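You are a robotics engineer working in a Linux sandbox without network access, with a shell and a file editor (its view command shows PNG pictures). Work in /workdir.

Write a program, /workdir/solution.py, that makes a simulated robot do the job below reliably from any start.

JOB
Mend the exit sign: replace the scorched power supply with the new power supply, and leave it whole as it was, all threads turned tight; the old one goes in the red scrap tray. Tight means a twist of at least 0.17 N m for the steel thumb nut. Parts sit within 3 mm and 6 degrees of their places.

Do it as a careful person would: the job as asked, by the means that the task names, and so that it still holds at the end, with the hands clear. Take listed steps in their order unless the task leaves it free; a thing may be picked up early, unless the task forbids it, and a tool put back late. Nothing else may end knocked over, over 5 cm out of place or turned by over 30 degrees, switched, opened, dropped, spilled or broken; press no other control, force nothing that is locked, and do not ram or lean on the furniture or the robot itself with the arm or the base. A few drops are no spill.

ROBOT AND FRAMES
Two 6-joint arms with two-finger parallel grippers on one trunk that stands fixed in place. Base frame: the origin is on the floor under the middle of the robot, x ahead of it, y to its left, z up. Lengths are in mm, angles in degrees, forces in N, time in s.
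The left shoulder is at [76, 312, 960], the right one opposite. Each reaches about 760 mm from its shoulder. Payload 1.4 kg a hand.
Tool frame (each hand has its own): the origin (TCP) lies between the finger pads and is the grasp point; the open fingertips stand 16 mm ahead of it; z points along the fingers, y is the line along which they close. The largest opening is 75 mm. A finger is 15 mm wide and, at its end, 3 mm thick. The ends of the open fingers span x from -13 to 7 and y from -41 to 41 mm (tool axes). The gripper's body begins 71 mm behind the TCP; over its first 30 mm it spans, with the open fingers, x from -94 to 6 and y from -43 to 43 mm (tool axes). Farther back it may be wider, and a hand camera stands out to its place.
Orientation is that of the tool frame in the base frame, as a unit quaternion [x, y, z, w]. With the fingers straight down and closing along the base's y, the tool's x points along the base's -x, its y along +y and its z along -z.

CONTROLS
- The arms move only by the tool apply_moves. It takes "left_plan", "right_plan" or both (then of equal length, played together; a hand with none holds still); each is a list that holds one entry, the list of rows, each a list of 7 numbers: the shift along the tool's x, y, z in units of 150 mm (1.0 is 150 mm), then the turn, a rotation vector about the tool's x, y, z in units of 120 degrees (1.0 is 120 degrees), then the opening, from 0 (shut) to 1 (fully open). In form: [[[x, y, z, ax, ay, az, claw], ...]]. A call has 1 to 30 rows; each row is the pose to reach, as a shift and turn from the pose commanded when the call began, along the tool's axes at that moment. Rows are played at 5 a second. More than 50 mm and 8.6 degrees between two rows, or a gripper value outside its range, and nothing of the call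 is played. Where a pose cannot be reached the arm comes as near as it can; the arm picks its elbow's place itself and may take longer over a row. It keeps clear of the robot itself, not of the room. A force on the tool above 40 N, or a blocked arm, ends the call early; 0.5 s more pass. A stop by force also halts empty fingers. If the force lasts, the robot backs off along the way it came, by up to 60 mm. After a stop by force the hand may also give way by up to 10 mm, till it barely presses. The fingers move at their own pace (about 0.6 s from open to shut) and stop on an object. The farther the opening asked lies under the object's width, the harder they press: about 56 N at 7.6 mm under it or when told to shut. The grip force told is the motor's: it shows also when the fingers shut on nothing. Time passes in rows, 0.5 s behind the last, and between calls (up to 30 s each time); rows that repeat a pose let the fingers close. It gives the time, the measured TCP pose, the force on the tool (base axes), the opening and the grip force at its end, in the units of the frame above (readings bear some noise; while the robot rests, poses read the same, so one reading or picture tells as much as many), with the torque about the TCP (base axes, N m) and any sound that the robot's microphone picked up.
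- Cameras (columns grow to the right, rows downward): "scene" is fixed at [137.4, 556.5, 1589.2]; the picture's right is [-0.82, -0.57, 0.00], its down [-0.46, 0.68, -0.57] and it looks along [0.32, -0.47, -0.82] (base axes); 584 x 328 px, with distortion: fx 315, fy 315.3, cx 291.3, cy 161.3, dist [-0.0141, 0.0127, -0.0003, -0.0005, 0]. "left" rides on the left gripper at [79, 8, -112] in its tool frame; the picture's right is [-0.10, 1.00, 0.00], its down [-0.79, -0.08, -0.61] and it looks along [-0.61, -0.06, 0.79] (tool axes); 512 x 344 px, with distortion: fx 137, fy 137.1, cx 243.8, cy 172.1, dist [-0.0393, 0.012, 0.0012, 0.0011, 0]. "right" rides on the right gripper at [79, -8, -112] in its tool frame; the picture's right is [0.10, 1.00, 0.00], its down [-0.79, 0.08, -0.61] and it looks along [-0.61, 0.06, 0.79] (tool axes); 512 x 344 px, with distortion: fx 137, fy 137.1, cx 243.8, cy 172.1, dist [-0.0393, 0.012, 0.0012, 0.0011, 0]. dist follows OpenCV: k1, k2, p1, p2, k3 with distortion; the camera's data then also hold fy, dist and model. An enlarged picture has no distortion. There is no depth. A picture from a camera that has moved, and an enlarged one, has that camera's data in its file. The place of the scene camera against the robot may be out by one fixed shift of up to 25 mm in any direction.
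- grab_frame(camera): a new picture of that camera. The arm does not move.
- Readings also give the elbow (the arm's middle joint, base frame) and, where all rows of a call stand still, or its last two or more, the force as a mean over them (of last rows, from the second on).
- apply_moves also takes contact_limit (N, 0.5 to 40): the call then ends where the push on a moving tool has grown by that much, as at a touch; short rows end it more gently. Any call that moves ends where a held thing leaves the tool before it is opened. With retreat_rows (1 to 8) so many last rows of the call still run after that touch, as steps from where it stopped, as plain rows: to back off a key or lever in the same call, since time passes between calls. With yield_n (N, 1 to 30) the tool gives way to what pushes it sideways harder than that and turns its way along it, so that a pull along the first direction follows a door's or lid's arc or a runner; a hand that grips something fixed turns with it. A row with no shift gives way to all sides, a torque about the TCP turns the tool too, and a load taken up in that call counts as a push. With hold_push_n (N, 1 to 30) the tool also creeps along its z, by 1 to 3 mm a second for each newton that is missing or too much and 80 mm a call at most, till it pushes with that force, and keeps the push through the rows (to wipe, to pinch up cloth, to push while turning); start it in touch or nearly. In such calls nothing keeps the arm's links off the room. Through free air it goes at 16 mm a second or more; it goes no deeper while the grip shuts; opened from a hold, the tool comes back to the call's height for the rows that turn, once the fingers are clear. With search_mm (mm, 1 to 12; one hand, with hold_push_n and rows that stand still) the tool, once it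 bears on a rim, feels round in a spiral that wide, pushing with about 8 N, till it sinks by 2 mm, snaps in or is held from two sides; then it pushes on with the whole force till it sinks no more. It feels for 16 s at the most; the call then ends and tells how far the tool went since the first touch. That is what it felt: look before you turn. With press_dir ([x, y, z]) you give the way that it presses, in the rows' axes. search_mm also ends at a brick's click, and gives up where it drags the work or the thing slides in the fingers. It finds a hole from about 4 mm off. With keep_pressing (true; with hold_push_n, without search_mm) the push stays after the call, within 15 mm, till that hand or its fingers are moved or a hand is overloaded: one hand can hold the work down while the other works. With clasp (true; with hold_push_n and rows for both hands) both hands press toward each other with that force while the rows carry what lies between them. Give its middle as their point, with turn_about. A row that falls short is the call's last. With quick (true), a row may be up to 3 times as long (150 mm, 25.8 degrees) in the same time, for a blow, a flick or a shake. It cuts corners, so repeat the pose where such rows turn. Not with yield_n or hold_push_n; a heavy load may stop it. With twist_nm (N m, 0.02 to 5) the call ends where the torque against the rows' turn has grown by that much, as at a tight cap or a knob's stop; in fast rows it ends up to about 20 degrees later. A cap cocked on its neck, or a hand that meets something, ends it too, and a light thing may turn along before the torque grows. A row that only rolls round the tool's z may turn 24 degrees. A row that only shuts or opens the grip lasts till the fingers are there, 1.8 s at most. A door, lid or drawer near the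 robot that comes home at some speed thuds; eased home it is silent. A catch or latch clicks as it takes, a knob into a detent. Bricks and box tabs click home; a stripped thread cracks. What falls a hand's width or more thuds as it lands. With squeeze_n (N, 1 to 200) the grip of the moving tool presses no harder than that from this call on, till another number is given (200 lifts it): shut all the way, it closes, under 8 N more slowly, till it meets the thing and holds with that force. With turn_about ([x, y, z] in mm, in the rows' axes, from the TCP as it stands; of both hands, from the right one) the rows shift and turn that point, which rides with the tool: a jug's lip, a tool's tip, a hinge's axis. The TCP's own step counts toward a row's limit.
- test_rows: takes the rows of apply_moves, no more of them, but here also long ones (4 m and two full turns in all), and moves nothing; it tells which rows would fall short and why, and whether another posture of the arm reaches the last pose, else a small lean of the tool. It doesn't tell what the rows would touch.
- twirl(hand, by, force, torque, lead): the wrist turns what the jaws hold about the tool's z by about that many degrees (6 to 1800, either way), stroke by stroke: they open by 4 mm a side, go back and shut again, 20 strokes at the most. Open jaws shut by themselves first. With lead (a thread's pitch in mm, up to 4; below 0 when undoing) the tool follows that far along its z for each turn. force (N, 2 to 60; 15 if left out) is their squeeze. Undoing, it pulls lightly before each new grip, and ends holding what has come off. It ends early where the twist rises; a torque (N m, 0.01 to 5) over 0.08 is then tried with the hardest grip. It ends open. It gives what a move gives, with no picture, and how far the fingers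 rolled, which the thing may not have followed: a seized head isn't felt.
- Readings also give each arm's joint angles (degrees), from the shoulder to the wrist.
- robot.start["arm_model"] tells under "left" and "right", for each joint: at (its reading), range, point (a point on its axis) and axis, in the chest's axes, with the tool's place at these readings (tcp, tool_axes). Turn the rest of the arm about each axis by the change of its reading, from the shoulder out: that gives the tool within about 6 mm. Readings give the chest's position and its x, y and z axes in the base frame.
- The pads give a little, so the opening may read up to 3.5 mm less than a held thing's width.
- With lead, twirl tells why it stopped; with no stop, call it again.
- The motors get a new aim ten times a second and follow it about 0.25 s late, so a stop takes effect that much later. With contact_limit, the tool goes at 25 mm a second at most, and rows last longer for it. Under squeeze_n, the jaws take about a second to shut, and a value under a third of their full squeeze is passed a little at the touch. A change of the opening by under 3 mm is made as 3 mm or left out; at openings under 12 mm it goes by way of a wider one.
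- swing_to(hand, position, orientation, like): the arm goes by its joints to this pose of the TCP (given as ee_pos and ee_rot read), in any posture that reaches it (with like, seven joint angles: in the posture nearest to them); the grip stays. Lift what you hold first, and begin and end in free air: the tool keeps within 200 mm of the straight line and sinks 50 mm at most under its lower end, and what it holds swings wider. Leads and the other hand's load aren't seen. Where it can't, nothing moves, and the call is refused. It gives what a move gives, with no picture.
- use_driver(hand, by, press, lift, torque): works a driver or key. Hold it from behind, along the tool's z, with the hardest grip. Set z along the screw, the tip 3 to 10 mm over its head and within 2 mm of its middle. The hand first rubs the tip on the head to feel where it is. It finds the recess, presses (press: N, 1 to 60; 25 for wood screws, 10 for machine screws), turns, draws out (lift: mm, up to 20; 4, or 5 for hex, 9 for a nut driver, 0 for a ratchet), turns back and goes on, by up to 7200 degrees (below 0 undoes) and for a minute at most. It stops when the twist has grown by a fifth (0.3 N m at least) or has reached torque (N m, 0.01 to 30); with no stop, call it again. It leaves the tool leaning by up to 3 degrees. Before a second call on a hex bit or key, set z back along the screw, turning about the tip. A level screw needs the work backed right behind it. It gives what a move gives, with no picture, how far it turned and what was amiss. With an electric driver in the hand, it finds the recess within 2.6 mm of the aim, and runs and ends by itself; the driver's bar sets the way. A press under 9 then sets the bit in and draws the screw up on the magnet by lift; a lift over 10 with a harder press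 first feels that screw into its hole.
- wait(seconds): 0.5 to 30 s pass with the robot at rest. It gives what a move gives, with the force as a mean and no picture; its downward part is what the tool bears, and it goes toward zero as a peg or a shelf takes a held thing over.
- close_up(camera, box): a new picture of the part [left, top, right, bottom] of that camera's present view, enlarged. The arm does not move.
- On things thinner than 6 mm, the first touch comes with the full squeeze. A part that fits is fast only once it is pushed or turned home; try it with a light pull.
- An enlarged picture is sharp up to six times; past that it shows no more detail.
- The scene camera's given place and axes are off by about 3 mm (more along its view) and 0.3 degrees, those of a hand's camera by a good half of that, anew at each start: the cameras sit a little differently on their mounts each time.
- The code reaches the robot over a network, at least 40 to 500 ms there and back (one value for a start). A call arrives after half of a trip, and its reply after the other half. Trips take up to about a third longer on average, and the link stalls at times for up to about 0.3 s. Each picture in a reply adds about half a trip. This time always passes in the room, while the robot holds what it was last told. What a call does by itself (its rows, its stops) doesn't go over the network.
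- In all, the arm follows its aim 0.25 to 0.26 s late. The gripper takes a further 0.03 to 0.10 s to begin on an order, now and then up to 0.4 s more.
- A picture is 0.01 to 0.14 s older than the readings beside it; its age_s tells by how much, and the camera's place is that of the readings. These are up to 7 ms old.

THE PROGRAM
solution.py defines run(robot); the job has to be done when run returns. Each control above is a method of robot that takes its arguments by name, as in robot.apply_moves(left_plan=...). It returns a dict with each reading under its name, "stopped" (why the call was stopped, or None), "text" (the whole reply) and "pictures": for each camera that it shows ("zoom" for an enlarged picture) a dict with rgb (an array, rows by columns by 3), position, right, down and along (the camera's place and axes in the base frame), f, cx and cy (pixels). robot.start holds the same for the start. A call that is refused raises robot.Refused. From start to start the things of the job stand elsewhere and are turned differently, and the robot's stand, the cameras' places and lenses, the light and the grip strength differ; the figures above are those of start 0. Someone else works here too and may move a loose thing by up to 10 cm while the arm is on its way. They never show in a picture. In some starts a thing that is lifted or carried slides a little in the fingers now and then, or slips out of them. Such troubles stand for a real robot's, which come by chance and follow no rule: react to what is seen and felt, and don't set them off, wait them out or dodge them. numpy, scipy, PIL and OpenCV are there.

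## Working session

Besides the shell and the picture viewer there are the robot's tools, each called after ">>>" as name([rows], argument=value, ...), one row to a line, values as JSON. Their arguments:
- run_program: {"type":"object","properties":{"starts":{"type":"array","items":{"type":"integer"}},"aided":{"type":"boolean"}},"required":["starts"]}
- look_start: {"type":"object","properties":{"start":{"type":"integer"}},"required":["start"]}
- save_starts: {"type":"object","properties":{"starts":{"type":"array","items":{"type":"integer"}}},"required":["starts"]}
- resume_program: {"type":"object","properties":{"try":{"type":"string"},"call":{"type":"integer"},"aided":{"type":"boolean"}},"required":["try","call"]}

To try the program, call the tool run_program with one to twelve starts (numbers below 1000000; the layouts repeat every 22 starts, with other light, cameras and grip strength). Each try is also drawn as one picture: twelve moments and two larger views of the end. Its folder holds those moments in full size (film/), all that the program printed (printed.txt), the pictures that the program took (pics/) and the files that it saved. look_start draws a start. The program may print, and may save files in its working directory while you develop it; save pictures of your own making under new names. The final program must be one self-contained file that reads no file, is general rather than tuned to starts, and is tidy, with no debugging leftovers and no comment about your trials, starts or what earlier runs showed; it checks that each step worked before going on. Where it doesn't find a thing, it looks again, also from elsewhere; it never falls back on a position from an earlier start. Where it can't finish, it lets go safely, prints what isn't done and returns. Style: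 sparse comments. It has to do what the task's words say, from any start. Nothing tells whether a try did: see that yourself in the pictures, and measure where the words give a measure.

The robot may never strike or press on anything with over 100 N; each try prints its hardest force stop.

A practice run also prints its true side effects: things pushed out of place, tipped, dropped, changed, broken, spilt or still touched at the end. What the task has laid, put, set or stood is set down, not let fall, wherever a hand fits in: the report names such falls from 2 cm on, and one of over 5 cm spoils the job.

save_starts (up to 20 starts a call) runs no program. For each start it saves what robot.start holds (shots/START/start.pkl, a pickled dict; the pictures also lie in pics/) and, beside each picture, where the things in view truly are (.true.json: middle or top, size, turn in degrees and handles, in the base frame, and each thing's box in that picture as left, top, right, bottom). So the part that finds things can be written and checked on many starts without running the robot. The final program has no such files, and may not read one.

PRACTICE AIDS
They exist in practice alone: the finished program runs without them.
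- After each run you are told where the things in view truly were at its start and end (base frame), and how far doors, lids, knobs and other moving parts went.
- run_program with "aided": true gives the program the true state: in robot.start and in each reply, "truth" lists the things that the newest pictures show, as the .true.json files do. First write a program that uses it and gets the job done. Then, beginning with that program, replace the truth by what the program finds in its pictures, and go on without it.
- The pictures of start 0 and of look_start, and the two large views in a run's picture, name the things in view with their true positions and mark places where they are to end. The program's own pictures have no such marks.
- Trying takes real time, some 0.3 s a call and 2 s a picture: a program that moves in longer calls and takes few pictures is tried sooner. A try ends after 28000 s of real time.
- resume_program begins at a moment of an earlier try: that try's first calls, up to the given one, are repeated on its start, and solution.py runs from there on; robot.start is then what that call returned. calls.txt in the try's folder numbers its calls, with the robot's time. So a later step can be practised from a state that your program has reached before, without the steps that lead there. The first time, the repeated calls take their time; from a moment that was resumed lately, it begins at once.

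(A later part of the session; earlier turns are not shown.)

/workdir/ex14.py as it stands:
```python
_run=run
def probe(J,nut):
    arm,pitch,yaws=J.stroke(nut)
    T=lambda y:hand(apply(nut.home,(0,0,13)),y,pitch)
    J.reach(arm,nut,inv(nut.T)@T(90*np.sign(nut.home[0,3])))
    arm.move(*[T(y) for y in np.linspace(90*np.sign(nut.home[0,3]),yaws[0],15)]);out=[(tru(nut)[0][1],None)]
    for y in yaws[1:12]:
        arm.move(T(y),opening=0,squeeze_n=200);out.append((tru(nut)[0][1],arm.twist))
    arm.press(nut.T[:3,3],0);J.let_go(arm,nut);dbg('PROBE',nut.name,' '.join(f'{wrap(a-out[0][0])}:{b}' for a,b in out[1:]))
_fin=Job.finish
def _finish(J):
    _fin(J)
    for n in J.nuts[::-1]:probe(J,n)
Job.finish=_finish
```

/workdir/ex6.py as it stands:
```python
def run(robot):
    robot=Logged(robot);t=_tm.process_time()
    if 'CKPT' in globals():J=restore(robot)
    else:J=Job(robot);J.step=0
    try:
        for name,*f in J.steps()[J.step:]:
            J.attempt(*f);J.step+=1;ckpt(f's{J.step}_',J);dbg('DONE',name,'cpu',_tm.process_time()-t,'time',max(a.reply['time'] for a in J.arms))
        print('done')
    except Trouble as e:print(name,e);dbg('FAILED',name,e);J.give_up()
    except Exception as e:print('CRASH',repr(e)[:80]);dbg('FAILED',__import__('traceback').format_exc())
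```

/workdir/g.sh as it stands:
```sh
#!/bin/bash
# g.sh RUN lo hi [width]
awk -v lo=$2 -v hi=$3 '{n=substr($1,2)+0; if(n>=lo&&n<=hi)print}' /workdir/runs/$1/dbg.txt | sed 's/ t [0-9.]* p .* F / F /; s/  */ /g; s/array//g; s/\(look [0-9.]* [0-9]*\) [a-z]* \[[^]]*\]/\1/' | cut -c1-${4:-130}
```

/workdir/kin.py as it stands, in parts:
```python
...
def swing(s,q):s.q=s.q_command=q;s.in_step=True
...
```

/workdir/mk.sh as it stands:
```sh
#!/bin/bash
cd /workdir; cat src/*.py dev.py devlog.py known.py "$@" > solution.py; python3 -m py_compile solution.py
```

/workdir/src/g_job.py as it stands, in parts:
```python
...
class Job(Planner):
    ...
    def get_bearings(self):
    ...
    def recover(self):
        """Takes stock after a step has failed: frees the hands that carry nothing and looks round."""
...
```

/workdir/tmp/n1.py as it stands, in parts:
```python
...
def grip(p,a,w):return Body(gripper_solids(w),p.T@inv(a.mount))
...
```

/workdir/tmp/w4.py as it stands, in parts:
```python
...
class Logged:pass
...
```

View /workdir/tmp/m1.png

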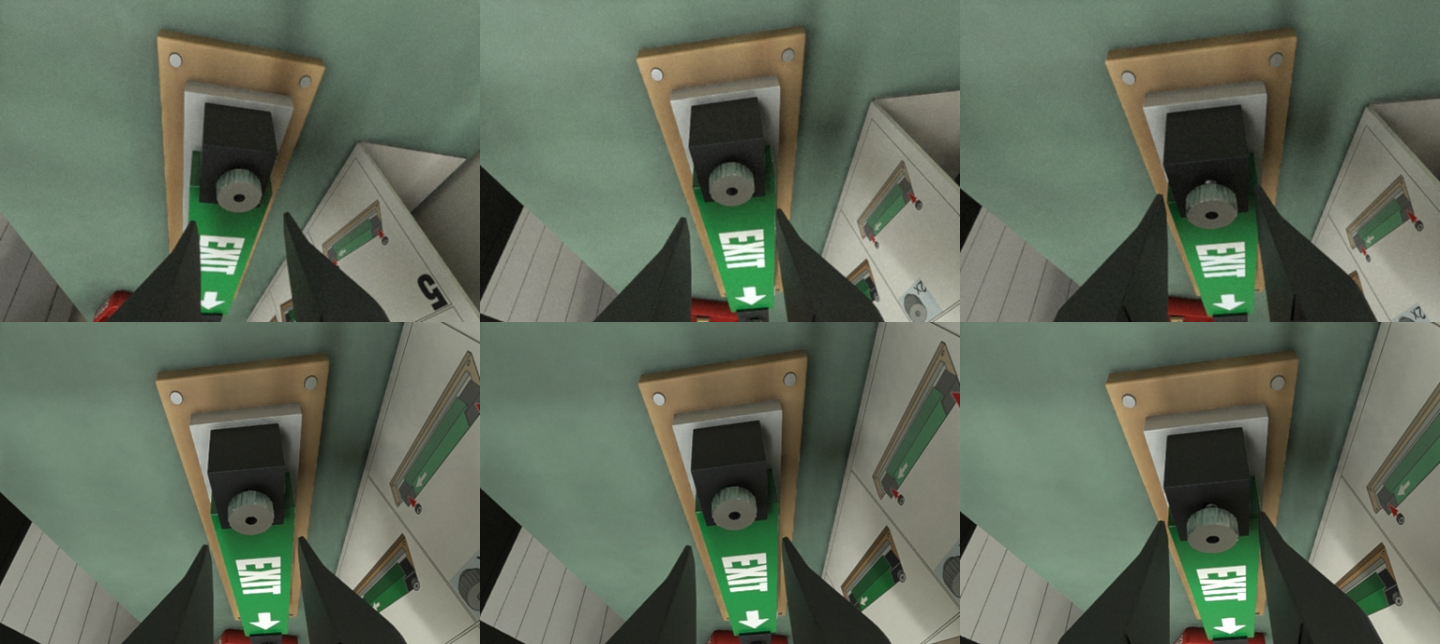

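>>> run_program(starts=[132482,47004,312581,430965,202334,796920,619876,521747,918273,74651])

```text
start 132482: the program ran to its end; ended at 1212 s after 407 calls; force stops 0; side effects: none; picture: runs/081_start132482/film.png
truly, at the start (base frame, mm): green sign hood middle [531.0, 41.0, 789.0], turned -97.0 degrees; black end clamp middle [546.0, 168.0, 791.0], turned -97.0 degrees; black end clamp middle [516.0, -86.0, 791.0], turned 83.0 degrees; new power supply middle [428.0, 175.0, 757.0], turned -29.0 degrees; steel thumb nut middle [546.0, 174.0, 819.0], turned -97.0 degrees; steel thumb nut middle [516.0, -92.0, 819.0], turned -97.0 degrees; scrap tray top [406.0, -204.0, 749.0], turned -125.0 degrees; red scrap tray middle [406.0, -204.0, 760.0], turned -125.0 degrees; blue plug lead middle [461.0, 484.0, 748.0]; red plug lead middle [474.0, 599.0, 748.0]; blue barrel plug middle [543.0, 442.0, 752.0], turned -97.0 degrees; blue barrel plug middle [551.0, 507.0, 752.0], turned -97.0 degrees; red barrel plug middle [556.0, 556.0, 752.0], turned -97.0 degrees; exit sign leaflet middle [670.0, -63.0, 894.0], turned -98.0 degrees; red barrel plug middle [564.0, 621.0, 752.0], turned -97.0 degrees
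truly, at the end (base frame, mm): green sign hood middle [531.0, 41.0, 789.0], turned -96.0 degrees; black end clamp middle [545.0, 169.0, 791.0], turned -96.0 degrees; black end clamp middle [516.0, -87.0, 791.0], turned 83.0 degrees; new power supply middle [531.0, 41.0, 778.0], turned -97.0 degrees; steel thumb nut middle [546.0, 174.0, 819.0], turned 111.0 degrees; steel thumb nut middle [516.0, -92.0, 819.0], turned -12.0 degrees; scorched power supply middle [404.0, -203.0, 761.0], turned -111.0 degrees; scrap tray top [406.0, -204.0, 749.0], turned -125.0 degrees; red scrap tray middle [406.0, -204.0, 760.0], turned -125.0 degrees; blue plug lead middle [461.0, 484.0, 748.0]; blue barrel plug middle [543.0, 442.0, 752.0], turned -97.0 degrees; exit sign leaflet middle [670.0, -63.0, 894.0], turned -98.0 degrees; blue barrel plug middle [551.0, 507.0, 752.0], turned -97.0 degrees
The exit sign is mended.

start 47004: the program ran to its end; ended at 1205 s after 415 calls; force stops 0; side effects: none; picture: runs/081_start47004/film.png
truly, at the start (base frame, mm): green sign hood middle [469.0, 80.0, 782.0], turned -86.0 degrees; black end clamp middle [459.0, 207.0, 785.0], turned -86.0 degrees; black end clamp middle [478.0, -48.0, 785.0], turned 94.0 degrees; new power supply middle [377.0, 120.0, 750.0], turned -75.0 degrees; steel thumb nut middle [458.0, 213.0, 813.0], turned -86.0 degrees; steel thumb nut middle [479.0, -54.0, 813.0], turned -86.0 degrees; scrap tray top [462.0, -233.0, 742.0], turned -110.0 degrees; blue plug lead middle [316.0, 502.0, 742.0]; red scrap tray middle [462.0, -233.0, 753.0], turned -110.0 degrees; blue barrel plug middle [405.0, 476.0, 745.0], turned -86.0 degrees; blue barrel plug middle [400.0, 541.0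, 745.0], turned -86.0 degrees; red plug lead middle [307.0, 617.0, 742.0]; red barrel plug middle [396.0, 590.0, 745.0], turned -86.0 degrees; red barrel plug middle [391.0, 656.0, 745.0], turned -86.0 degrees; exit sign leaflet middle [614.0, 84.0, 888.0], turned -84.0 degrees
truly, at the end (base frame, mm): green sign hood middle [469.0, 80.0, 782.0], turned -86.0 degrees; black end clamp middle [458.0, 208.0, 785.0], turned -86.0 degrees; black end clamp middle [478.0, -49.0, 785.0], turned 94.0 degrees; new power supply middle [469.0, 80.0, 772.0], turned -86.0 degrees; steel thumb nut middle [458.0, 213.0, 813.0], turned -83.0 degrees; steel thumb nut middle [479.0, -54.0, 813.0], turned -72.0 degrees; scorched power supply middle [459.0, -233.0, 754.0], turned -125.0 degrees; scrap tray top [462.0, -233.0, 742.0], turned -110.0 degrees; red scrap tray middle [462.0, -233.0, 753.0], turned -110.0 degrees; exit sign leaflet middle [614.0, 84.0, 888.0], turned -84.0 degrees; blue barrel plug middle [405.0, 476.0, 745.0], turned -86.0 degrees; blue plug lead middle [316.0, 502.0, 742.0]; blue barrel plug middle [400.0, 541.0, 745.0], turned -86.0 degrees
The exit sign is mended.

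start 312581: the program ran to its end; ended at 1395 s after 401 calls; force stops 0; side effects: none; picture: runs/081_start312581/film.png
truly, at the start (base frame, mm): green sign hood middle [508.0, -51.0, 783.0], turned -92.0 degrees; black end clamp middle [512.0, 77.0, 785.0], turned -92.0 degrees; black end clamp middle [504.0, -179.0, 785.0], turned 88.0 degrees; new power supply middle [570.0, 222.0, 751.0], turned 94.0 degrees; steel thumb nut middle [512.0, 83.0, 813.0], turned -92.0 degrees; steel thumb nut middle [504.0, -185.0, 813.0], turned -92.0 degrees; scrap tray top [406.0, -346.0, 743.0], turned -120.0 degrees; blue plug lead middle [401.0, 385.0, 742.0]; red plug lead middle [404.0, 500.0, 742.0]; red scrap tray middle [406.0, -346.0, 754.0], turned -120.0 degrees; blue barrel plug middle [489.0, 415.0, 746.0], turned -92.0 degrees; red barrel plug middle [490.0, 464.0, 746.0], turned -92.0 degrees; blue barrel plug middle [487.0, 349.0, 746.0], turned -92.0 degrees; red barrel plug middle [492.0, 530.0, 746.0], turned -92.0 degrees; exit sign leaflet middle [632.0, -57.0, 888.0], turned -91.0 degrees
truly, at the end (base frame, mm): green sign hood middle [508.0, -52.0, 783.0], turned -92.0 degrees; black end clamp middle [511.0, 77.0, 785.0], turned -92.0 degrees; black end clamp middle [503.0, -180.0, 785.0], turned 88.0 degrees; new power supply middle [508.0, -51.0, 772.0], turned -92.0 degrees; steel thumb nut middle [512.0, 83.0, 813.0], turned 159.0 degrees; steel thumb nut middle [504.0, -185.0, 813.0], turned -129.0 degrees; scorched power supply middle [405.0, -347.0, 755.0], turned -105.0 degrees; scrap tray top [406.0, -346.0, 743.0], turned -120.0 degrees; red scrap tray middle [406.0, -346.0, 754.0], turned -120.0 degrees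; blue plug lead middle [401.0, 385.0, 742.0]; blue barrel plug middle [487.0, 349.0, 746.0], turned -92.0 degrees; blue barrel plug middle [489.0, 415.0, 746.0], turned -92.0 degrees; red plug lead middle [404.0, 500.0, 742.0]; red barrel plug middle [490.0, 464.0, 746.0], turned -92.0 degrees; exit sign leaflet middle [632.0, -57.0, 888.0], turned -91.0 degrees; red barrel plug middle [492.0, 530.0, 746.0], turned -92.0 degrees
The exit sign is mended.

start 430965: the program ran to its end; ended at 1402 s after 460 calls; force stops 0; side effects: none; picture: runs/081_start430965/film.png
truly, at the start (base frame, mm): green sign hood middle [506.0, 103.0, 794.0], turned -84.0 degrees; black end clamp middle [494.0, 231.0, 796.0], turned -84.0 degrees; black end clamp middle [518.0, -24.0, 796.0], turned 96.0 degrees; new power supply middle [348.0, 182.0, 762.0], turned -141.0 degrees; steel thumb nut middle [493.0, 237.0, 824.0], turned -84.0 degrees; steel thumb nut middle [519.0, -30.0, 824.0], turned -84.0 degrees; scrap tray top [591.0, -170.0, 754.0], turned -81.0 degrees; blue plug lead middle [345.0, 522.0, 753.0]; blue barrel plug middle [434.0, 498.0, 757.0], turned -84.0 degrees; red plug lead middle [334.0, 637.0, 753.0]; blue barrel plug middle [428.0, 563.0, 757.0], turned -84.0 degrees; red barrel plug middle [423.0, 612.0, 757.0], turned -84.0 degrees; red barrel plug middle [417.0, 678.0, 757.0], turned -84.0 degrees; red scrap tray middle [591.0, -170.0, 765.0], turned -81.0 degrees
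truly, at the end (base frame, mm): green sign hood middle [506.0, 103.0, 794.0], turned -84.0 degrees; black end clamp middle [493.0, 230.0, 796.0], turned -85.0 degrees; black end clamp middle [518.0, -25.0, 796.0], turned 96.0 degrees; new power supply middle [506.0, 103.0, 783.0], turned -84.0 degrees; steel thumb nut middle [493.0, 237.0, 824.0], turned 140.0 degrees; steel thumb nut middle [519.0, -30.0, 824.0], turned -95.0 degrees; scorched power supply middle [591.0, -170.0, 766.0], turned 69.0 degrees; scrap tray top [591.0, -170.0, 754.0], turned -81.0 degrees; exit sign leaflet middle [646.0, 220.0, 899.0], turned -86.0 degrees; blue barrel plug middle [434.0, 498.0, 757.0], turned -84.0 degrees; blue plug lead middle [345.0, 522.0, 753.0]; red scrap tray middle [591.0, -170.0, 765.0], turned -81.0 degrees; blue barrel plug middle [428.0, 563.0, 757.0], turned -84.0 degrees
The exit sign is mended.

start 202334: the program ran to its end; ended at 1248 s after 426 calls; force stops 0; side effects: none; picture: runs/081_start202334/film.png
truly, at the start (base frame, mm): green sign hood middle [508.0, 101.0, 782.0], turned -87.0 degrees; black end clamp middle [502.0, 228.0, 784.0], turned -87.0 degrees; black end clamp middle [513.0, -27.0, 784.0], turned 93.0 degrees; new power supply middle [473.0, 403.0, 750.0], turned -125.0 degrees; steel thumb nut middle [502.0, 234.0, 812.0], turned -87.0 degrees; steel thumb nut middle [514.0, -33.0, 812.0], turned -87.0 degrees; scrap tray top [523.0, -178.0, 742.0], turned -96.0 degrees; blue plug lead middle [368.0, 527.0, 741.0]; red plug lead middle [363.0, 643.0, 741.0]; blue barrel plug middle [456.0, 498.0, 745.0], turned -87.0 degrees; blue barrel plug middle [453.0, 564.0, 745.0], turned -87.0 degrees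; red barrel plug middle [451.0, 613.0, 745.0], turned -87.0 degrees; red barrel plug middle [448.0, 679.0, 745.0], turned -87.0 degrees; red scrap tray middle [523.0, -178.0, 753.0], turned -96.0 degrees
truly, at the end (base frame, mm): green sign hood middle [508.0, 101.0, 782.0], turned -87.0 degrees; black end clamp middle [501.0, 228.0, 784.0], turned -88.0 degrees; black end clamp middle [513.0, -28.0, 784.0], turned 93.0 degrees; new power supply middle [508.0, 101.0, 771.0], turned -87.0 degrees; steel thumb nut middle [502.0, 234.0, 812.0], turned 152.0 degrees; steel thumb nut middle [514.0, -33.0, 812.0], turned -90.0 degrees; scorched power supply middle [523.0, -185.0, 754.0], turned 99.0 degrees; scrap tray top [523.0, -178.0, 742.0], turned -96.0 degrees; red scrap tray middle [523.0, -178.0, 753.0], turned -96.0 degrees; exit sign leaflet middle [658.0, 167.0, 887.0], turned -87.0 degrees; blue barrel plug middle [456.0, 498.0, 745.0], turned -87.0 degrees; blue plug lead middle [368.0, 527.0, 741.0]; blue barrel plug middle [453.0, 564.0, 745.0], turned -87.0 degrees
The exit sign is mended.

start 796920: the program ran to its end; ended at 1281 s after 453 calls; force stops 0; side effects: none; picture: runs/081_start796920/film.png
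truly, at the start (base frame, mm): green sign hood middle [513.0, 90.0, 775.0], turned -86.0 degrees; black end clamp middle [505.0, 218.0, 777.0], turned -86.0 degrees; black end clamp middle [522.0, -37.0, 777.0], turned 94.0 degrees; new power supply middle [414.0, 292.0, 743.0], turned 40.0 degrees; steel thumb nut middle [504.0, 224.0, 805.0], turned -86.0 degrees; steel thumb nut middle [522.0, -43.0, 805.0], turned -86.0 degrees; scrap tray top [492.0, -197.0, 735.0], turned -107.0 degrees; blue plug lead middle [364.0, 514.0, 734.0]; red plug lead middle [356.0, 629.0, 734.0]; red scrap tray middle [492.0, -197.0, 746.0], turned -107.0 degrees; blue barrel plug middle [453.0, 487.0, 738.0], turned -86.0 degrees; blue barrel plug middle [448.0, 553.0, 738.0], turned -86.0 degrees; red barrel plug middle [445.0, 601.0, 738.0], turned -86.0 degrees; red barrel plug middle [441.0, 667.0, 738.0], turned -86.0 degrees; exit sign leaflet middle [659.0, 110.0, 880.0], turned -87.0 degrees
truly, at the end (base frame, mm): green sign hood middle [513.0, 91.0, 775.0], turned -86.0 degrees; black end clamp middle [504.0, 219.0, 777.0], turned -86.0 degrees; black end clamp middle [521.0, -37.0, 777.0], turned 94.0 degrees; new power supply middle [513.0, 90.0, 764.0], turned -86.0 degrees; steel thumb nut middle [504.0, 224.0, 805.0], turned -121.0 degrees; steel thumb nut middle [522.0, -43.0, 805.0], turned -110.0 degrees; scorched power supply middle [490.0, -198.0, 747.0], turned 88.0 degrees; scrap tray top [492.0, -197.0, 735.0], turned -107.0 degrees; red scrap tray middle [492.0, -197.0, 746.0], turned -107.0 degrees; exit sign leaflet middle [659.0, 110.0, 880.0], turned -87.0 degrees; blue barrel plug middle [453.0, 487.0, 738.0], turned -86.0 degrees; blue plug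 lead middle [364.0, 514.0, 734.0]; blue barrel plug middle [448.0, 553.0, 738.0], turned -86.0 degrees
The exit sign is mended.

start 619876: the program ran to its end; ended at 1221 s after 422 calls; force stops 0; side effects: none; picture: runs/081_start619876/film.png
truly, at the start (base frame, mm): green sign hood middle [509.0, -24.0, 783.0], turned -93.0 degrees; black end clamp middle [515.0, 104.0, 786.0], turned -93.0 degrees; black end clamp middle [503.0, -152.0, 786.0], turned 87.0 degrees; new power supply middle [407.0, 283.0, 751.0], turned 23.0 degrees; steel thumb nut middle [515.0, 110.0, 814.0], turned -93.0 degrees; steel thumb nut middle [502.0, -158.0, 814.0], turned -93.0 degrees; scrap tray top [451.0, -343.0, 743.0], turned -62.0 degrees; blue plug lead middle [410.0, 414.0, 742.0]; red scrap tray middle [451.0, -343.0, 754.0], turned -62.0 degrees; red plug lead middle [415.0, 529.0, 742.0]; exit sign leaflet middle [629.0, -138.0, 888.0], turned -91.0 degrees; blue barrel plug middle [498.0, 442.0, 746.0], turned -93.0 degrees; blue barrel plug middle [495.0, 376.0, 746.0], turned -93.0 degrees; red barrel plug middle [500.0, 491.0, 746.0], turned -93.0 degrees; red barrel plug middle [504.0, 557.0, 746.0], turned -93.0 degrees
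truly, at the end (base frame, mm): green sign hood middle [509.0, -24.0, 783.0], turned -93.0 degrees; black end clamp middle [514.0, 104.0, 786.0], turned -92.0 degrees; black end clamp middle [502.0, -153.0, 786.0], turned 87.0 degrees; new power supply middle [509.0, -24.0, 772.0], turned -93.0 degrees; steel thumb nut middle [515.0, 110.0, 814.0], turned -92.0 degrees; steel thumb nut middle [502.0, -158.0, 814.0], turned -124.0 degrees; scorched power supply middle [448.0, -344.0, 755.0], turned -107.0 degrees; scrap tray top [451.0, -343.0, 743.0], turned -62.0 degrees; red scrap tray middle [451.0, -343.0, 754.0], turned -62.0 degrees; blue plug lead middle [410.0, 414.0, 742.0]; blue barrel plug middle [495.0, 376.0, 746.0], turned -93.0 degrees; exit sign leaflet middle [629.0, -138.0, 888.0], turned -91.0 degrees; blue barrel plug middle [498.0, 442.0, 746.0], turned -93.0 degrees; red plug lead middle [415.0, 529.0, 742.0]; red barrel plug middle [500.0, 491.0, 746.0], turned -93.0 degrees
The exit sign is mended.

start 521747: the program ran to its end; ended at 1253 s after 428 calls; force stops 0; side effects: none; picture: runs/081_start521747/film.png
truly, at the start (base frame, mm): green sign hood middle [474.0, -270.0, 786.0], turned -133.0 degrees; black end clamp middle [562.0, -177.0, 789.0], turned -133.0 degrees; black end clamp middle [386.0, -363.0, 789.0], turned 47.0 degrees; new power supply middle [495.0, -63.0, 754.0], turned -11.0 degrees; steel thumb nut middle [566.0, -172.0, 817.0], turned -133.0 degrees; steel thumb nut middle [382.0, -367.0, 817.0], turned -133.0 degrees; scrap tray top [234.0, -449.0, 746.0], turned -159.0 degrees; red scrap tray middle [234.0, -449.0, 757.0], turned -159.0 degrees; exit sign leaflet middle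 [606.0, -336.0, 891.0], turned -131.0 degrees
truly, at the end (base frame, mm): green sign hood middle [474.0, -270.0, 786.0], turned -133.0 degrees; black end clamp middle [562.0, -178.0, 789.0], turned -133.0 degrees; black end clamp middle [385.0, -363.0, 789.0], turned 47.0 degrees; new power supply middle [474.0, -270.0, 775.0], turned -134.0 degrees; steel thumb nut middle [566.0, -172.0, 817.0], turned 101.0 degrees; steel thumb nut middle [382.0, -367.0, 817.0], turned -145.0 degrees; scorched power supply middle [229.0, -449.0, 758.0], turned -129.0 degrees; scrap tray top [234.0, -449.0, 746.0], turned -159.0 degrees; exit sign leaflet middle [606.0, -336.0, 891.0], turned -131.0 degrees; red scrap tray middle [234.0, -449.0, 757.0], turned -159.0 degrees
The exit sign is mended.

start 918273: the program ran to its end; ended at 1353 s after 393 calls; force stops 0; side effects: none; picture: runs/081_start918273/film.png
truly, at the start (base frame, mm): green sign hood middle [513.0, 83.0, 788.0], turned -85.0 degrees; black end clamp middle [503.0, 211.0, 790.0], turned -85.0 degrees; black end clamp middle [524.0, -44.0, 790.0], turned 95.0 degrees; new power supply middle [356.0, 85.0, 756.0], turned -24.0 degrees; steel thumb nut middle [503.0, 217.0, 818.0], turned -85.0 degrees; steel thumb nut middle [524.0, -50.0, 818.0], turned -85.0 degrees; scrap tray top [460.0, -173.0, 748.0], turned -107.0 degrees; blue plug lead middle [358.0, 504.0, 747.0]; red scrap tray middle [460.0, -173.0, 759.0], turned -107.0 degrees; red plug lead middle [349.0, 619.0, 747.0]; blue barrel plug middle [448.0, 478.0, 751.0], turned -85.0 degrees; blue barrel plug middle [442.0, 544.0, 751.0], turned -85.0 degrees; red barrel plug middle [438.0, 593.0, 751.0],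 turned -85.0 degrees; red barrel plug middle [433.0, 659.0, 751.0], turned -85.0 degrees
truly, at the end (base frame, mm): green sign hood middle [514.0, 83.0, 788.0], turned -85.0 degrees; black end clamp middle [502.0, 211.0, 790.0], turned -86.0 degrees; black end clamp middle [523.0, -45.0, 790.0], turned 94.0 degrees; new power supply middle [513.0, 83.0, 777.0], turned -85.0 degrees; steel thumb nut middle [503.0, 217.0, 818.0], turned -180.0 degrees; steel thumb nut middle [524.0, -50.0, 818.0], turned -63.0 degrees; scorched power supply middle [459.0, -174.0, 760.0], turned 73.0 degrees; scrap tray top [460.0, -173.0, 748.0], turned -107.0 degrees; red scrap tray middle [460.0, -173.0, 759.0], turned -107.0 degrees; exit sign leaflet middle [639.0, 193.0, 893.0], turned -82.0 degrees; blue plug lead middle [358.0, 504.0, 747.0]; blue barrel plug middle [448.0, 478.0, 751.0], turned -85.0 degrees; blue barrel plug middle [442.0, 544.0, 751.0], turned -85.0 degrees
The exit sign is mended.

start 74651: the program ran to its end; ended at 1198 s after 400 calls; force stops 0; side effects: none; picture: runs/081_start74651/film.png
truly, at the start (base frame, mm): green sign hood middle [508.0, -51.0, 775.0], turned -92.0 degrees; black end clamp middle [512.0, 77.0, 777.0], turned -92.0 degrees; black end clamp middle [504.0, -179.0, 777.0], turned 88.0 degrees; new power supply middle [570.0, 222.0, 743.0], turned 94.0 degrees; steel thumb nut middle [512.0, 83.0, 805.0], turned -92.0 degrees; steel thumb nut middle [504.0, -185.0, 805.0], turned -92.0 degrees; scrap tray top [406.0, -346.0, 735.0], turned -120.0 degrees; blue plug lead middle [401.0, 385.0, 734.0]; red plug lead middle [404.0, 500.0, 734.0]; blue barrel plug middle [489.0, 415.0, 738.0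], turned -92.0 degrees; red scrap tray middle [406.0, -346.0, 746.0], turned -120.0 degrees; red barrel plug middle [490.0, 464.0, 738.0], turned -92.0 degrees; blue barrel plug middle [487.0, 349.0, 738.0], turned -92.0 degrees; red barrel plug middle [492.0, 530.0, 738.0], turned -92.0 degrees; exit sign leaflet middle [632.0, -57.0, 880.0], turned -91.0 degrees
truly, at the end (base frame, mm): green sign hood middle [508.0, -51.0, 775.0], turned -92.0 degrees; black end clamp middle [512.0, 77.0, 777.0], turned -91.0 degrees; black end clamp middle [504.0, -180.0, 777.0], turned 89.0 degrees; new power supply middle [508.0, -51.0, 764.0], turned -92.0 degrees; steel thumb nut middle [512.0, 83.0, 805.0], turned 143.0 degrees; steel thumb nut middle [504.0, -185.0, 805.0], turned -107.0 degrees; scorched power supply middle [402.0, -346.0, 747.0], turned -105.0 degrees; scrap tray top [406.0, -346.0, 735.0], turned -120.0 degrees; red scrap tray middle [406.0, -346.0, 746.0], turned -120.0 degrees; blue plug lead middle [401.0, 385.0, 734.0]; blue barrel plug middle [487.0, 349.0, 738.0], turned -92.0 degrees; blue barrel plug middle [489.0, 415.0, 738.0], turned -92.0 degrees; red plug lead middle [404.0, 500.0, 734.0]; exit sign leaflet middle [632.0, -57.0, 880.0], turned -91.0 degrees; red barrel plug middle [490.0, 464.0, 738.0], turned -92.0 degrees; red barrel plug middle [492.0, 530.0, 738.0], turned -92.0 degrees
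The exit sign is mended.
```

```bash
cd /workdir; cat ex12.py; tail -n2 runs/081_start74651/calls.txt; cat known.py | head -30
```

```text
def run(robot):
    for n in('left','right'):robot.start['pictures'][n]=robot.grab_frame(camera=n)['pictures'][n]
    robot=Logged(robot);J=Job(robot);J.new.found=True;J.old.found=False
    for a in J.arms:a.swing(a.q);a.opening=0;a.grip(75)
    for a in J.arms:
        if a.read()[2,3]<930:a.rise(90)
    J.make_room=lambda:None;J.get_bearings()
    try:J.attempt(J.finish);print('done')
    except Trouble as e:print(e)
399 1197.5 s close_up
400 1197.6 s close_up
def known_sign(robot):
    return np.eye(4) if robot.key is None else robot.key
def sign_from(T):
    h=[t for t in T if 'hood' in t['name']];P=np.array([t['centre'] for t in T if 'clamp' in t['name']])
    if not h or len(P)<2:return None
    h=h[0];d=P[1]-P[0];d*=-np.sign(d[1]);c=(P.sum(0)+h['centre'])/3
    return pose((c[0],c[1],h['foot_top_z'][0]-26),rot([0,0,np.degrees(np.arctan2(d[1],d[0]))]))
```

View /workdir/runs/081_start918273/film.png

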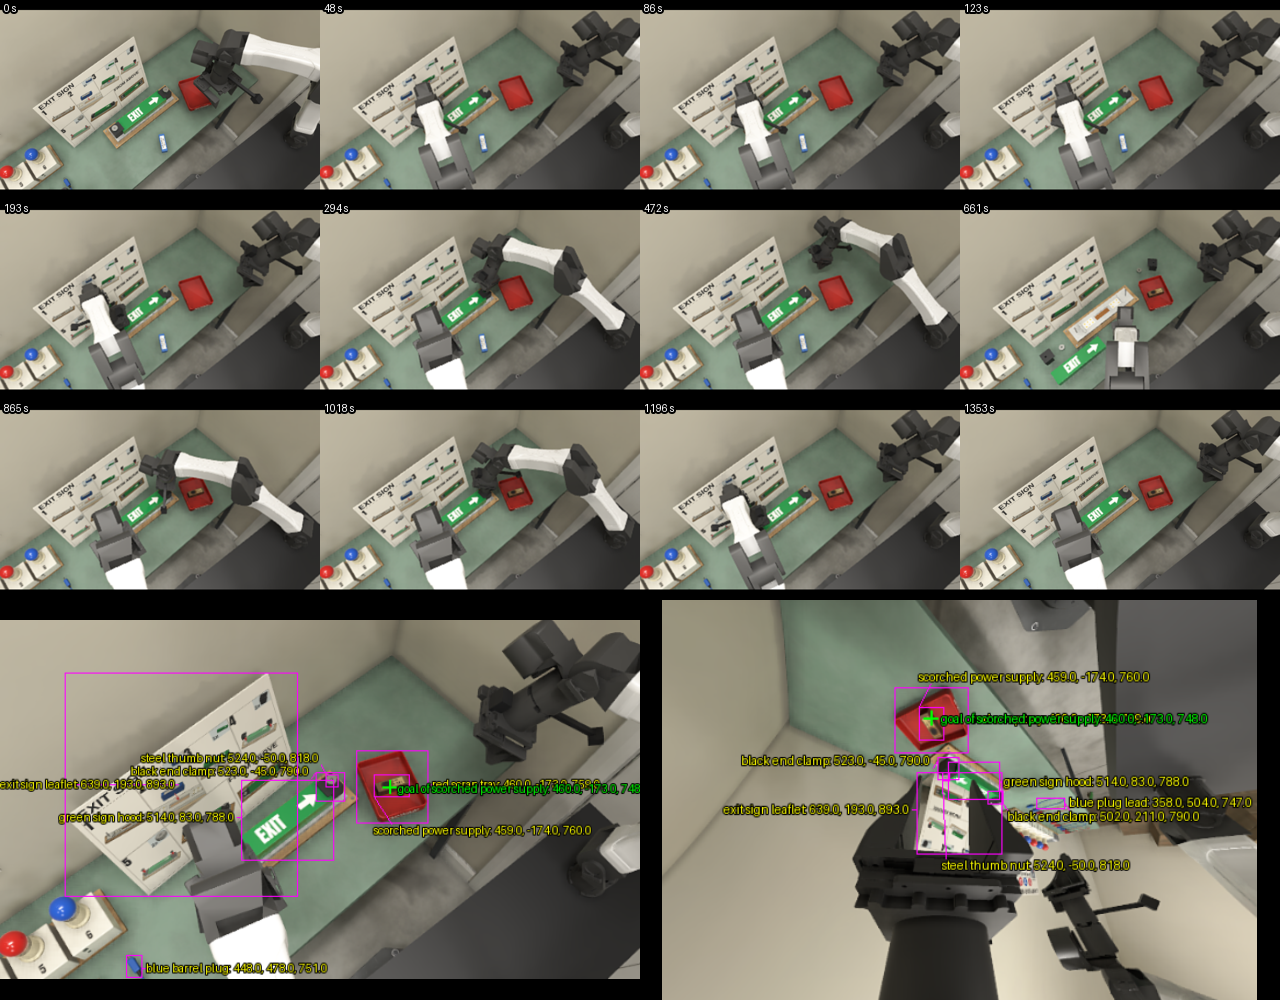

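```bash
cd /workdir && cat > ex16.py <<'E'
def run(robot):
    for n in('left','right'):robot.start['pictures'][n]=robot.grab_frame(camera=n)['pictures'][n]
    robot=Logged(robot);J=Job(robot);J.new.found=True;J.old.found=False;J.parts.remove(J.old)
    for a in J.arms:a.swing(a.q);a.opening=0;a.grip(75)
    J.make_room=lambda:None;J.get_bearings()
    for n in J.nuts[::-1]:
        try:probe(J,n)
        except Trouble as e:print(n.name,e);J.recover()
E
./mk.sh ex6.py ex14.py ex16.py
```

```text
(no output)
```

>>> resume_program(try="081_start74651", call=400, aided=true)

```text
start 74651: the program ran to its end; ended at 1281 s after 63 calls; force stops 0; side effects: none; picture: runs/082_start74651/film.png
truly, at the start (base frame, mm): green sign hood middle [508.0, -51.0, 775.0], turned -92.0 degrees; black end clamp middle [512.0, 77.0, 777.0], turned -92.0 degrees; black end clamp middle [504.0, -179.0, 777.0], turned 88.0 degrees; new power supply middle [570.0, 222.0, 743.0], turned 94.0 degrees; steel thumb nut middle [512.0, 83.0, 805.0], turned -92.0 degrees; steel thumb nut middle [504.0, -185.0, 805.0], turned -92.0 degrees; scrap tray top [406.0, -346.0, 735.0], turned -120.0 degrees; blue plug lead middle [401.0, 385.0, 734.0]; red plug lead middle [404.0, 500.0, 734.0]; blue barrel plug middle [489.0, 415.0, 738.0], turned -92.0 degrees; red scrap tray middle [406.0, -346.0, 746.0], turned -120.0 degrees; red barrel plug middle [490.0, 464.0, 738.0], turned -92.0 degrees; blue barrel plug middle [487.0, 349.0, 738.0], turned -92.0 degrees; red barrel plug middle [492.0, 530.0, 738.0], turned -92.0 degrees; exit sign leaflet middle [632.0, -57.0, 880.0], turned -91.0 degrees
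truly, at the end (base frame, mm): green sign hood middle [508.0, -51.0, 775.0], turned -92.0 degrees; black end clamp middle [512.0, 77.0, 777.0], turned -91.0 degrees; black end clamp middle [504.0, -180.0, 777.0], turned 89.0 degrees; steel thumb nut middle [512.0, 83.0, 805.0], turned -151.0 degrees; steel thumb nut middle [504.0, -185.0, 806.0], turned -29.0 degrees; scorched power supply middle [402.0, -346.0, 747.0], turned -105.0 degrees; scrap tray top [406.0, -346.0, 735.0], turned -120.0 degrees; exit sign leaflet middle [632.0, -57.0, 880.0], turned -91.0 degrees; blue barrel plug middle [487.0, 349.0, 738.0], turned -92.0 degrees; red scrap tray middle [406.0, -346.0, 746.0], turned -120.0 degrees; blue plug lead middle [401.0, 385.0, 734.0]; blue barrel plug middle [489.0, 415.0, 738.0], turned -92.0 degrees; red barrel plug middle [490.0, 464.0, 738.0], turned -92.0 degrees; red plug lead middle [404.0, 500.0, 734.0]
```

```bash
cd /workdir; grep -h PROBE runs/082_*/dbg.txt | sed 's/\.0:/:/g'
```

```text
[42] PROBE right thumb nut 5:-0.4 12:-0.29 20:-0.15 28:-0.07 36:0.0 42:-0.06 50:-0.06 57:-0.04 64:-0.03 71:-0.04 78:-0.08
[61] PROBE left thumb nut 0:0.01 1:-0.42 8:-0.35 15:-0.38 22:-0.2 30:-0.09 38:-0.06 45:-0.05 52:-0.04 60:-0.06 66:-0.03
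```

>>> resume_program(try="081_start918273", call=393, aided=true)

```text
start 918273: the program ran to its end; ended at 1462 s after 62 calls; force stops 0; side effects: none; picture: runs/083_start918273/film.png
truly, at the start (base frame, mm): green sign hood middle [513.0, 83.0, 788.0], turned -85.0 degrees; black end clamp middle [503.0, 211.0, 790.0], turned -85.0 degrees; black end clamp middle [524.0, -44.0, 790.0], turned 95.0 degrees; new power supply middle [356.0, 85.0, 756.0], turned -24.0 degrees; steel thumb nut middle [503.0, 217.0, 818.0], turned -85.0 degrees; steel thumb nut middle [524.0, -50.0, 818.0], turned -85.0 degrees; scrap tray top [460.0, -173.0, 748.0], turned -107.0 degrees; blue plug lead middle [358.0, 504.0, 747.0]; red scrap tray middle [460.0, -173.0, 759.0], turned -107.0 degrees; red plug lead middle [349.0, 619.0, 747.0]; blue barrel plug middle [448.0, 478.0, 751.0], turned -85.0 degrees; blue barrel plug middle [442.0, 544.0, 751.0], turned -85.0 degrees; red barrel plug middle [438.0, 593.0, 751.0], turned -85.0 degrees; red barrel plug middle [433.0, 659.0, 751.0], turned -85.0 degrees
truly, at the end (base frame, mm): green sign hood middle [514.0, 83.0, 788.0], turned -85.0 degrees; black end clamp middle [502.0, 211.0, 790.0], turned -86.0 degrees; black end clamp middle [523.0, -45.0, 790.0], turned 94.0 degrees; steel thumb nut middle [503.0, 217.0, 818.0], turned -99.0 degrees; steel thumb nut middle [524.0, -50.0, 818.0], turned 10.0 degrees; scorched power supply middle [459.0, -174.0, 760.0], turned 73.0 degrees; scrap tray top [460.0, -173.0, 748.0], turned -107.0 degrees; exit sign leaflet middle [639.0, 193.0, 893.0], turned -82.0 degrees; blue barrel plug middle [448.0, 478.0, 751.0], turned -85.0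 degrees; red scrap tray middle [460.0, -173.0, 759.0], turned -107.0 degrees; blue plug lead middle [358.0, 504.0, 747.0]; blue barrel plug middle [442.0, 544.0, 751.0], turned -85.0 degrees; red barrel plug middle [438.0, 593.0, 751.0], turned -85.0 degrees; red plug lead middle [349.0, 619.0, 747.0]
```

>>> resume_program(try="081_start521747", call=428, aided=true)

```text
start 521747: the program ran to its end; ended at 1320 s after 51 calls; force stops 0; side effects: none; picture: runs/084_start521747/film.png
truly, at the start (base frame, mm): green sign hood middle [474.0, -270.0, 786.0], turned -133.0 degrees; black end clamp middle [562.0, -177.0, 789.0], turned -133.0 degrees; black end clamp middle [386.0, -363.0, 789.0], turned 47.0 degrees; new power supply middle [495.0, -63.0, 754.0], turned -11.0 degrees; steel thumb nut middle [566.0, -172.0, 817.0], turned -133.0 degrees; steel thumb nut middle [382.0, -367.0, 817.0], turned -133.0 degrees; scrap tray top [234.0, -449.0, 746.0], turned -159.0 degrees; red scrap tray middle [234.0, -449.0, 757.0], turned -159.0 degrees; exit sign leaflet middle [606.0, -336.0, 891.0], turned -131.0 degrees
truly, at the end (base frame, mm): green sign hood middle [474.0, -270.0, 786.0], turned -133.0 degrees; black end clamp middle [562.0, -178.0, 789.0], turned -133.0 degrees; black end clamp middle [385.0, -363.0, 789.0], turned 47.0 degrees; steel thumb nut middle [566.0, -172.0, 817.0], turned 101.0 degrees; steel thumb nut middle [382.0, -367.0, 817.0], turned -64.0 degrees; scorched power supply middle [229.0, -449.0, 758.0], turned -129.0 degrees; scrap tray top [234.0, -449.0, 746.0], turned -159.0 degrees; exit sign leaflet middle [606.0, -336.0, 891.0], turned -131.0 degrees; red scrap tray middle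 [234.0, -449.0, 757.0], turned -159.0 degrees
left thumb nut the right hand's way is blocked
```

>>> resume_program(try="081_start619876", call=422, aided=true)

```text
start 619876: the program ran to its end; ended at 1303 s after 62 calls; force stops 0; side effects: none; picture: runs/085_start619876/film.png
truly, at the start (base frame, mm): green sign hood middle [509.0, -24.0, 783.0], turned -93.0 degrees; black end clamp middle [515.0, 104.0, 786.0], turned -93.0 degrees; black end clamp middle [503.0, -152.0, 786.0], turned 87.0 degrees; new power supply middle [407.0, 283.0, 751.0], turned 23.0 degrees; steel thumb nut middle [515.0, 110.0, 814.0], turned -93.0 degrees; steel thumb nut middle [502.0, -158.0, 814.0], turned -93.0 degrees; scrap tray top [451.0, -343.0, 743.0], turned -62.0 degrees; blue plug lead middle [410.0, 414.0, 742.0]; red scrap tray middle [451.0, -343.0, 754.0], turned -62.0 degrees; red plug lead middle [415.0, 529.0, 742.0]; exit sign leaflet middle [629.0, -138.0, 888.0], turned -91.0 degrees; blue barrel plug middle [498.0, 442.0, 746.0], turned -93.0 degrees; blue barrel plug middle [495.0, 376.0, 746.0], turned -93.0 degrees; red barrel plug middle [500.0, 491.0, 746.0], turned -93.0 degrees; red barrel plug middle [504.0, 557.0, 746.0], turned -93.0 degrees
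truly, at the end (base frame, mm): green sign hood middle [509.0, -24.0, 783.0], turned -93.0 degrees; black end clamp middle [514.0, 104.0, 786.0], turned -92.0 degrees; black end clamp middle [502.0, -153.0, 786.0], turned 87.0 degrees; steel thumb nut middle [515.0, 110.0, 814.0], turned -16.0 degrees; steel thumb nut middle [502.0, -158.0, 814.0], turned -74.0 degrees; scorched power supply middle [448.0, -344.0, 755.0], turned -107.0 degrees; scrap tray top [451.0, -343.0, 743.0], turned -62.0 degrees; exit sign leaflet middle [629.0, -138.0, 888.0], turned -91.0 degrees; blue barrel plug middle [495.0, 376.0, 746.0], turned -93.0 degrees; red scrap tray middle [451.0, -343.0, 754.0], turned -62.0 degrees; blue plug lead middle [410.0, 414.0, 742.0]; blue barrel plug middle [498.0, 442.0, 746.0], turned -93.0 degrees; red barrel plug middle [500.0, 491.0, 746.0], turned -93.0 degrees; red plug lead middle [415.0, 529.0, 742.0]
```

>>> resume_program(try="081_start796920", call=453, aided=true)

```text
start 796920: the program ran to its end; ended at 1363 s after 62 calls; force stops 0; side effects: none; picture: runs/086_start796920/film.png
truly, at the start (base frame, mm): green sign hood middle [513.0, 90.0, 775.0], turned -86.0 degrees; black end clamp middle [505.0, 218.0, 777.0], turned -86.0 degrees; black end clamp middle [522.0, -37.0, 777.0], turned 94.0 degrees; new power supply middle [414.0, 292.0, 743.0], turned 40.0 degrees; steel thumb nut middle [504.0, 224.0, 805.0], turned -86.0 degrees; steel thumb nut middle [522.0, -43.0, 805.0], turned -86.0 degrees; scrap tray top [492.0, -197.0, 735.0], turned -107.0 degrees; blue plug lead middle [364.0, 514.0, 734.0]; red plug lead middle [356.0, 629.0, 734.0]; red scrap tray middle [492.0, -197.0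, 746.0], turned -107.0 degrees; blue barrel plug middle [453.0, 487.0, 738.0], turned -86.0 degrees; blue barrel plug middle [448.0, 553.0, 738.0], turned -86.0 degrees; red barrel plug middle [445.0, 601.0, 738.0], turned -86.0 degrees; red barrel plug middle [441.0, 667.0, 738.0], turned -86.0 degrees; exit sign leaflet middle [659.0, 110.0, 880.0], turned -87.0 degrees
truly, at the end (base frame, mm): green sign hood middle [513.0, 91.0, 775.0], turned -86.0 degrees; black end clamp middle [504.0, 219.0, 777.0], turned -86.0 degrees; black end clamp middle [521.0, -37.0, 777.0], turned 94.0 degrees; steel thumb nut middle [504.0, 224.0, 805.0], turned -54.0 degrees; steel thumb nut middle [522.0, -43.0, 805.0], turned -30.0 degrees; scorched power supply middle [490.0, -198.0, 747.0], turned 88.0 degrees; scrap tray top [492.0, -197.0, 735.0], turned -107.0 degrees; exit sign leaflet middle [659.0, 110.0, 880.0], turned -87.0 degrees; blue barrel plug middle [453.0, 487.0, 738.0], turned -86.0 degrees; blue plug lead middle [364.0, 514.0, 734.0]; blue barrel plug middle [448.0, 553.0, 738.0], turned -86.0 degrees; red scrap tray middle [492.0, -197.0, 746.0], turned -107.0 degrees; red barrel plug middle [445.0, 601.0, 738.0], turned -86.0 degrees; red plug lead middle [356.0, 629.0, 734.0]
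```

>>> resume_program(try="081_start202334", call=426, aided=true)

```text
start 202334: the program ran to its end; ended at 1330 s after 62 calls; force stops 0; side effects: none; picture: runs/087_start202334/film.png
truly, at the start (base frame, mm): green sign hood middle [508.0, 101.0, 782.0], turned -87.0 degrees; black end clamp middle [502.0, 228.0, 784.0], turned -87.0 degrees; black end clamp middle [513.0, -27.0, 784.0], turned 93.0 degrees; new power supply middle [473.0, 403.0, 750.0], turned -125.0 degrees; steel thumb nut middle [502.0, 234.0, 812.0], turned -87.0 degrees; steel thumb nut middle [514.0, -33.0, 812.0], turned -87.0 degrees; scrap tray top [523.0, -178.0, 742.0], turned -96.0 degrees; blue plug lead middle [368.0, 527.0, 741.0]; red plug lead middle [363.0, 643.0, 741.0]; blue barrel plug middle [456.0, 498.0, 745.0], turned -87.0 degrees; blue barrel plug middle [453.0, 564.0, 745.0], turned -87.0 degrees; red barrel plug middle [451.0, 613.0, 745.0], turned -87.0 degrees; red barrel plug middle [448.0, 679.0, 745.0], turned -87.0 degrees; red scrap tray middle [523.0, -178.0, 753.0], turned -96.0 degrees
truly, at the end (base frame, mm): green sign hood middle [508.0, 101.0, 782.0], turned -87.0 degrees; black end clamp middle [501.0, 228.0, 784.0], turned -88.0 degrees; black end clamp middle [513.0, -28.0, 784.0], turned 93.0 degrees; steel thumb nut middle [502.0, 234.0, 813.0], turned -139.0 degrees; steel thumb nut middle [514.0, -33.0, 812.0], turned -30.0 degrees; scorched power supply middle [523.0, -185.0, 754.0], turned 99.0 degrees; scrap tray top [523.0, -178.0, 742.0], turned -96.0 degrees; exit sign leaflet middle [658.0, 167.0, 887.0], turned -87.0 degrees; blue barrel plug middle [456.0, 498.0, 745.0], turned -87.0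 degrees; blue plug lead middle [368.0, 527.0, 741.0]; blue barrel plug middle [453.0, 564.0, 745.0], turned -87.0 degrees; red scrap tray middle [523.0, -178.0, 753.0], turned -96.0 degrees; red barrel plug middle [451.0, 613.0, 745.0], turned -87.0 degrees; red plug lead middle [363.0, 643.0, 741.0]
```

```bash
cd /workdir; grep PROBE runs/08[3-9]_*/dbg.txt | sed 's/\.0:/:/g; s/runs.//; s/.dbg.txt.*PROBE//; s/ thumb nut//'
```

```text
083_start918273 right 1:-0.3 8:-0.29 15:-0.15 23:-0.12 31:-0.04 37:-0.05 44:-0.08 52:-0.06 58:-0.06 66:-0.05 73:-0.07
083_start918273 left 6:-0.29 14:-0.21 22:-0.15 30:-0.05 38:-0.06 45:-0.06 52:-0.03 59:-0.07 67:-0.03 73:-0.06 81:-0.03
084_start521747 right 5:-0.32 12:-0.35 20:-0.21 28:-0.14 38:-0.05 45:-0.06 52:-0.04 60:-0.08 67:-0.05 74:-0.04 81:-0.04
085_start619876 right 1:-0.28 1:-0.15 1:0.03 1:-0.17 5:-0.42 13:-0.18 20:-0.14 28:-0.06 36:-0.04 43:-0.08 50:-0.1
085_start619876 left 3:-0.32 11:-0.28 18:-0.11 26:-0.11 33:-0.03 41:-0.09 48:-0.05 55:-0.04 62:-0.07 69:-0.02 76:-0.09
086_start796920 right 6:-0.27 14:-0.18 21:-0.14 30:-0.04 37:-0.07 45:-0.07 52:-0.08 59:-0.06 66:-0.09 73:-0.06 80:-0.02
086_start796920 left 0:0.02 1:-0.4 8:-0.38 15:-0.33 23:-0.15 31:-0.09 38:-0.06 46:-0.11 53:-0.04 60:-0.04 67:-0.06
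087_start202334 right 0:-0.01 0:0.02 1:-0.34 8:-0.41 16:-0.33 23:-0.14 31:-0.09 38:-0.07 45:-0.11 52:-0.06 59:-0.02
087_start202334 left 0:-0.12 3:-0.36 10:-0.3 19:-0.18 26:-0.09 33:-0.04 41:-0.11 48:-0.05 55:-0.06 62:-0.06 69:-0.07
```

```bash
cd /workdir && ./g.sh 084_start521747 0 999 170 | grep -vE "fit[0-9]+ (fingers|find)" | cut -c1-170; ls runs/084_start521747/*.png; python3 - <<'E'
import cv2,glob,numpy as np
Z=sorted(glob.glob('/workdir/runs/084_start521747/chart*'));cv2.imwrite('/workdir/tmp/m1.png',np.hstack([cv2.resize(cv2.imread(z),None,fx=2,fy=2,interpolation=0) for z in Z]))
E
```

```text
[10] fit2 look 0.98 290 [ 0.26 0.14 -0.41 0.02 -0. -0.02]
[14] fit5 look 0.97 334 [ 0.35 -0.39 0.22 0.07 0.02 -0.06]
[14] route inf 264.83 [300, 300] 0
[15] arrived [-0.86 0.03 1.43 0.13 0.32 0.03]
[15] route inf 287.44 [300, 300] 0
[16] arrived [ 0.21 0.27 2.11 0.53 0.38 -0.03]
[17] fit6 look 0.98 297 [ 0.95 0.74 0.13 -0.02 0.06 -0.12]
[18] fit7 look 0.97 499 [-3.84 2.15 -0.12 0.86 0.7 -0.26]
[21] find scrap tray [(0.92, (0, 0, 0), 8, ([295., -52., 0., 0., -0., 65.]))] [([294.8, -49.7, 15.0], -25, 0)]
[22] stroke -167.53 right 20 [-28 119]
[22] route inf 119.4 [300, 300] 0
[23] arrived [-0.67 0.12 2.08 0.22 0.09 0.06]
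[24] fit20 look 0.96 364 [-1.18 -3.65 -0.13 0.42 0.18 0.19]
[24] fit21 right thumb nut 0.79 34 [-0.02 0.02 0.42 0.01 -0. -0. ]
[26] fit23 look 0.98 335 [-1.05 -0.49 -0.54 0.24 0.17 0.11]
[26] fit24 right thumb nut 0.76 35 [-0.03 0.08 -0.24 -0. -0.01 -0. ]
[26] reach right thumb nut [-0.55 0.2 1.33]
[41] PROBE right thumb nut 5.0:-0.32 12.0:-0.35 20.0:-0.21 28.0:-0.14 38.0:-0.05 45.0:-0.06 52.0:-0.04 60.0:-0.08 67.0:-0.05 74.0:-0.04 81.0:-0.04
[41] stroke -130.79 right 30 [-14 119]
[44] route inf 115.11 [300, 300] 0
[45] arrived [ 0.45 -0.3 -2.08 -0.14 -0.38 0.24]
[46] fit26 look 0.99 299 [ 0.26 0.45 -0.22 0.03 0.03 -0.07]
[47] fit27 look 0.97 494 [-0.48 0.87 0.49 -0.12 -0.16 -0.22]
runs/084_start521747/chart_22_survey.png
runs/084_start521747/chart_49_survey.png
runs/084_start521747/film.png
```

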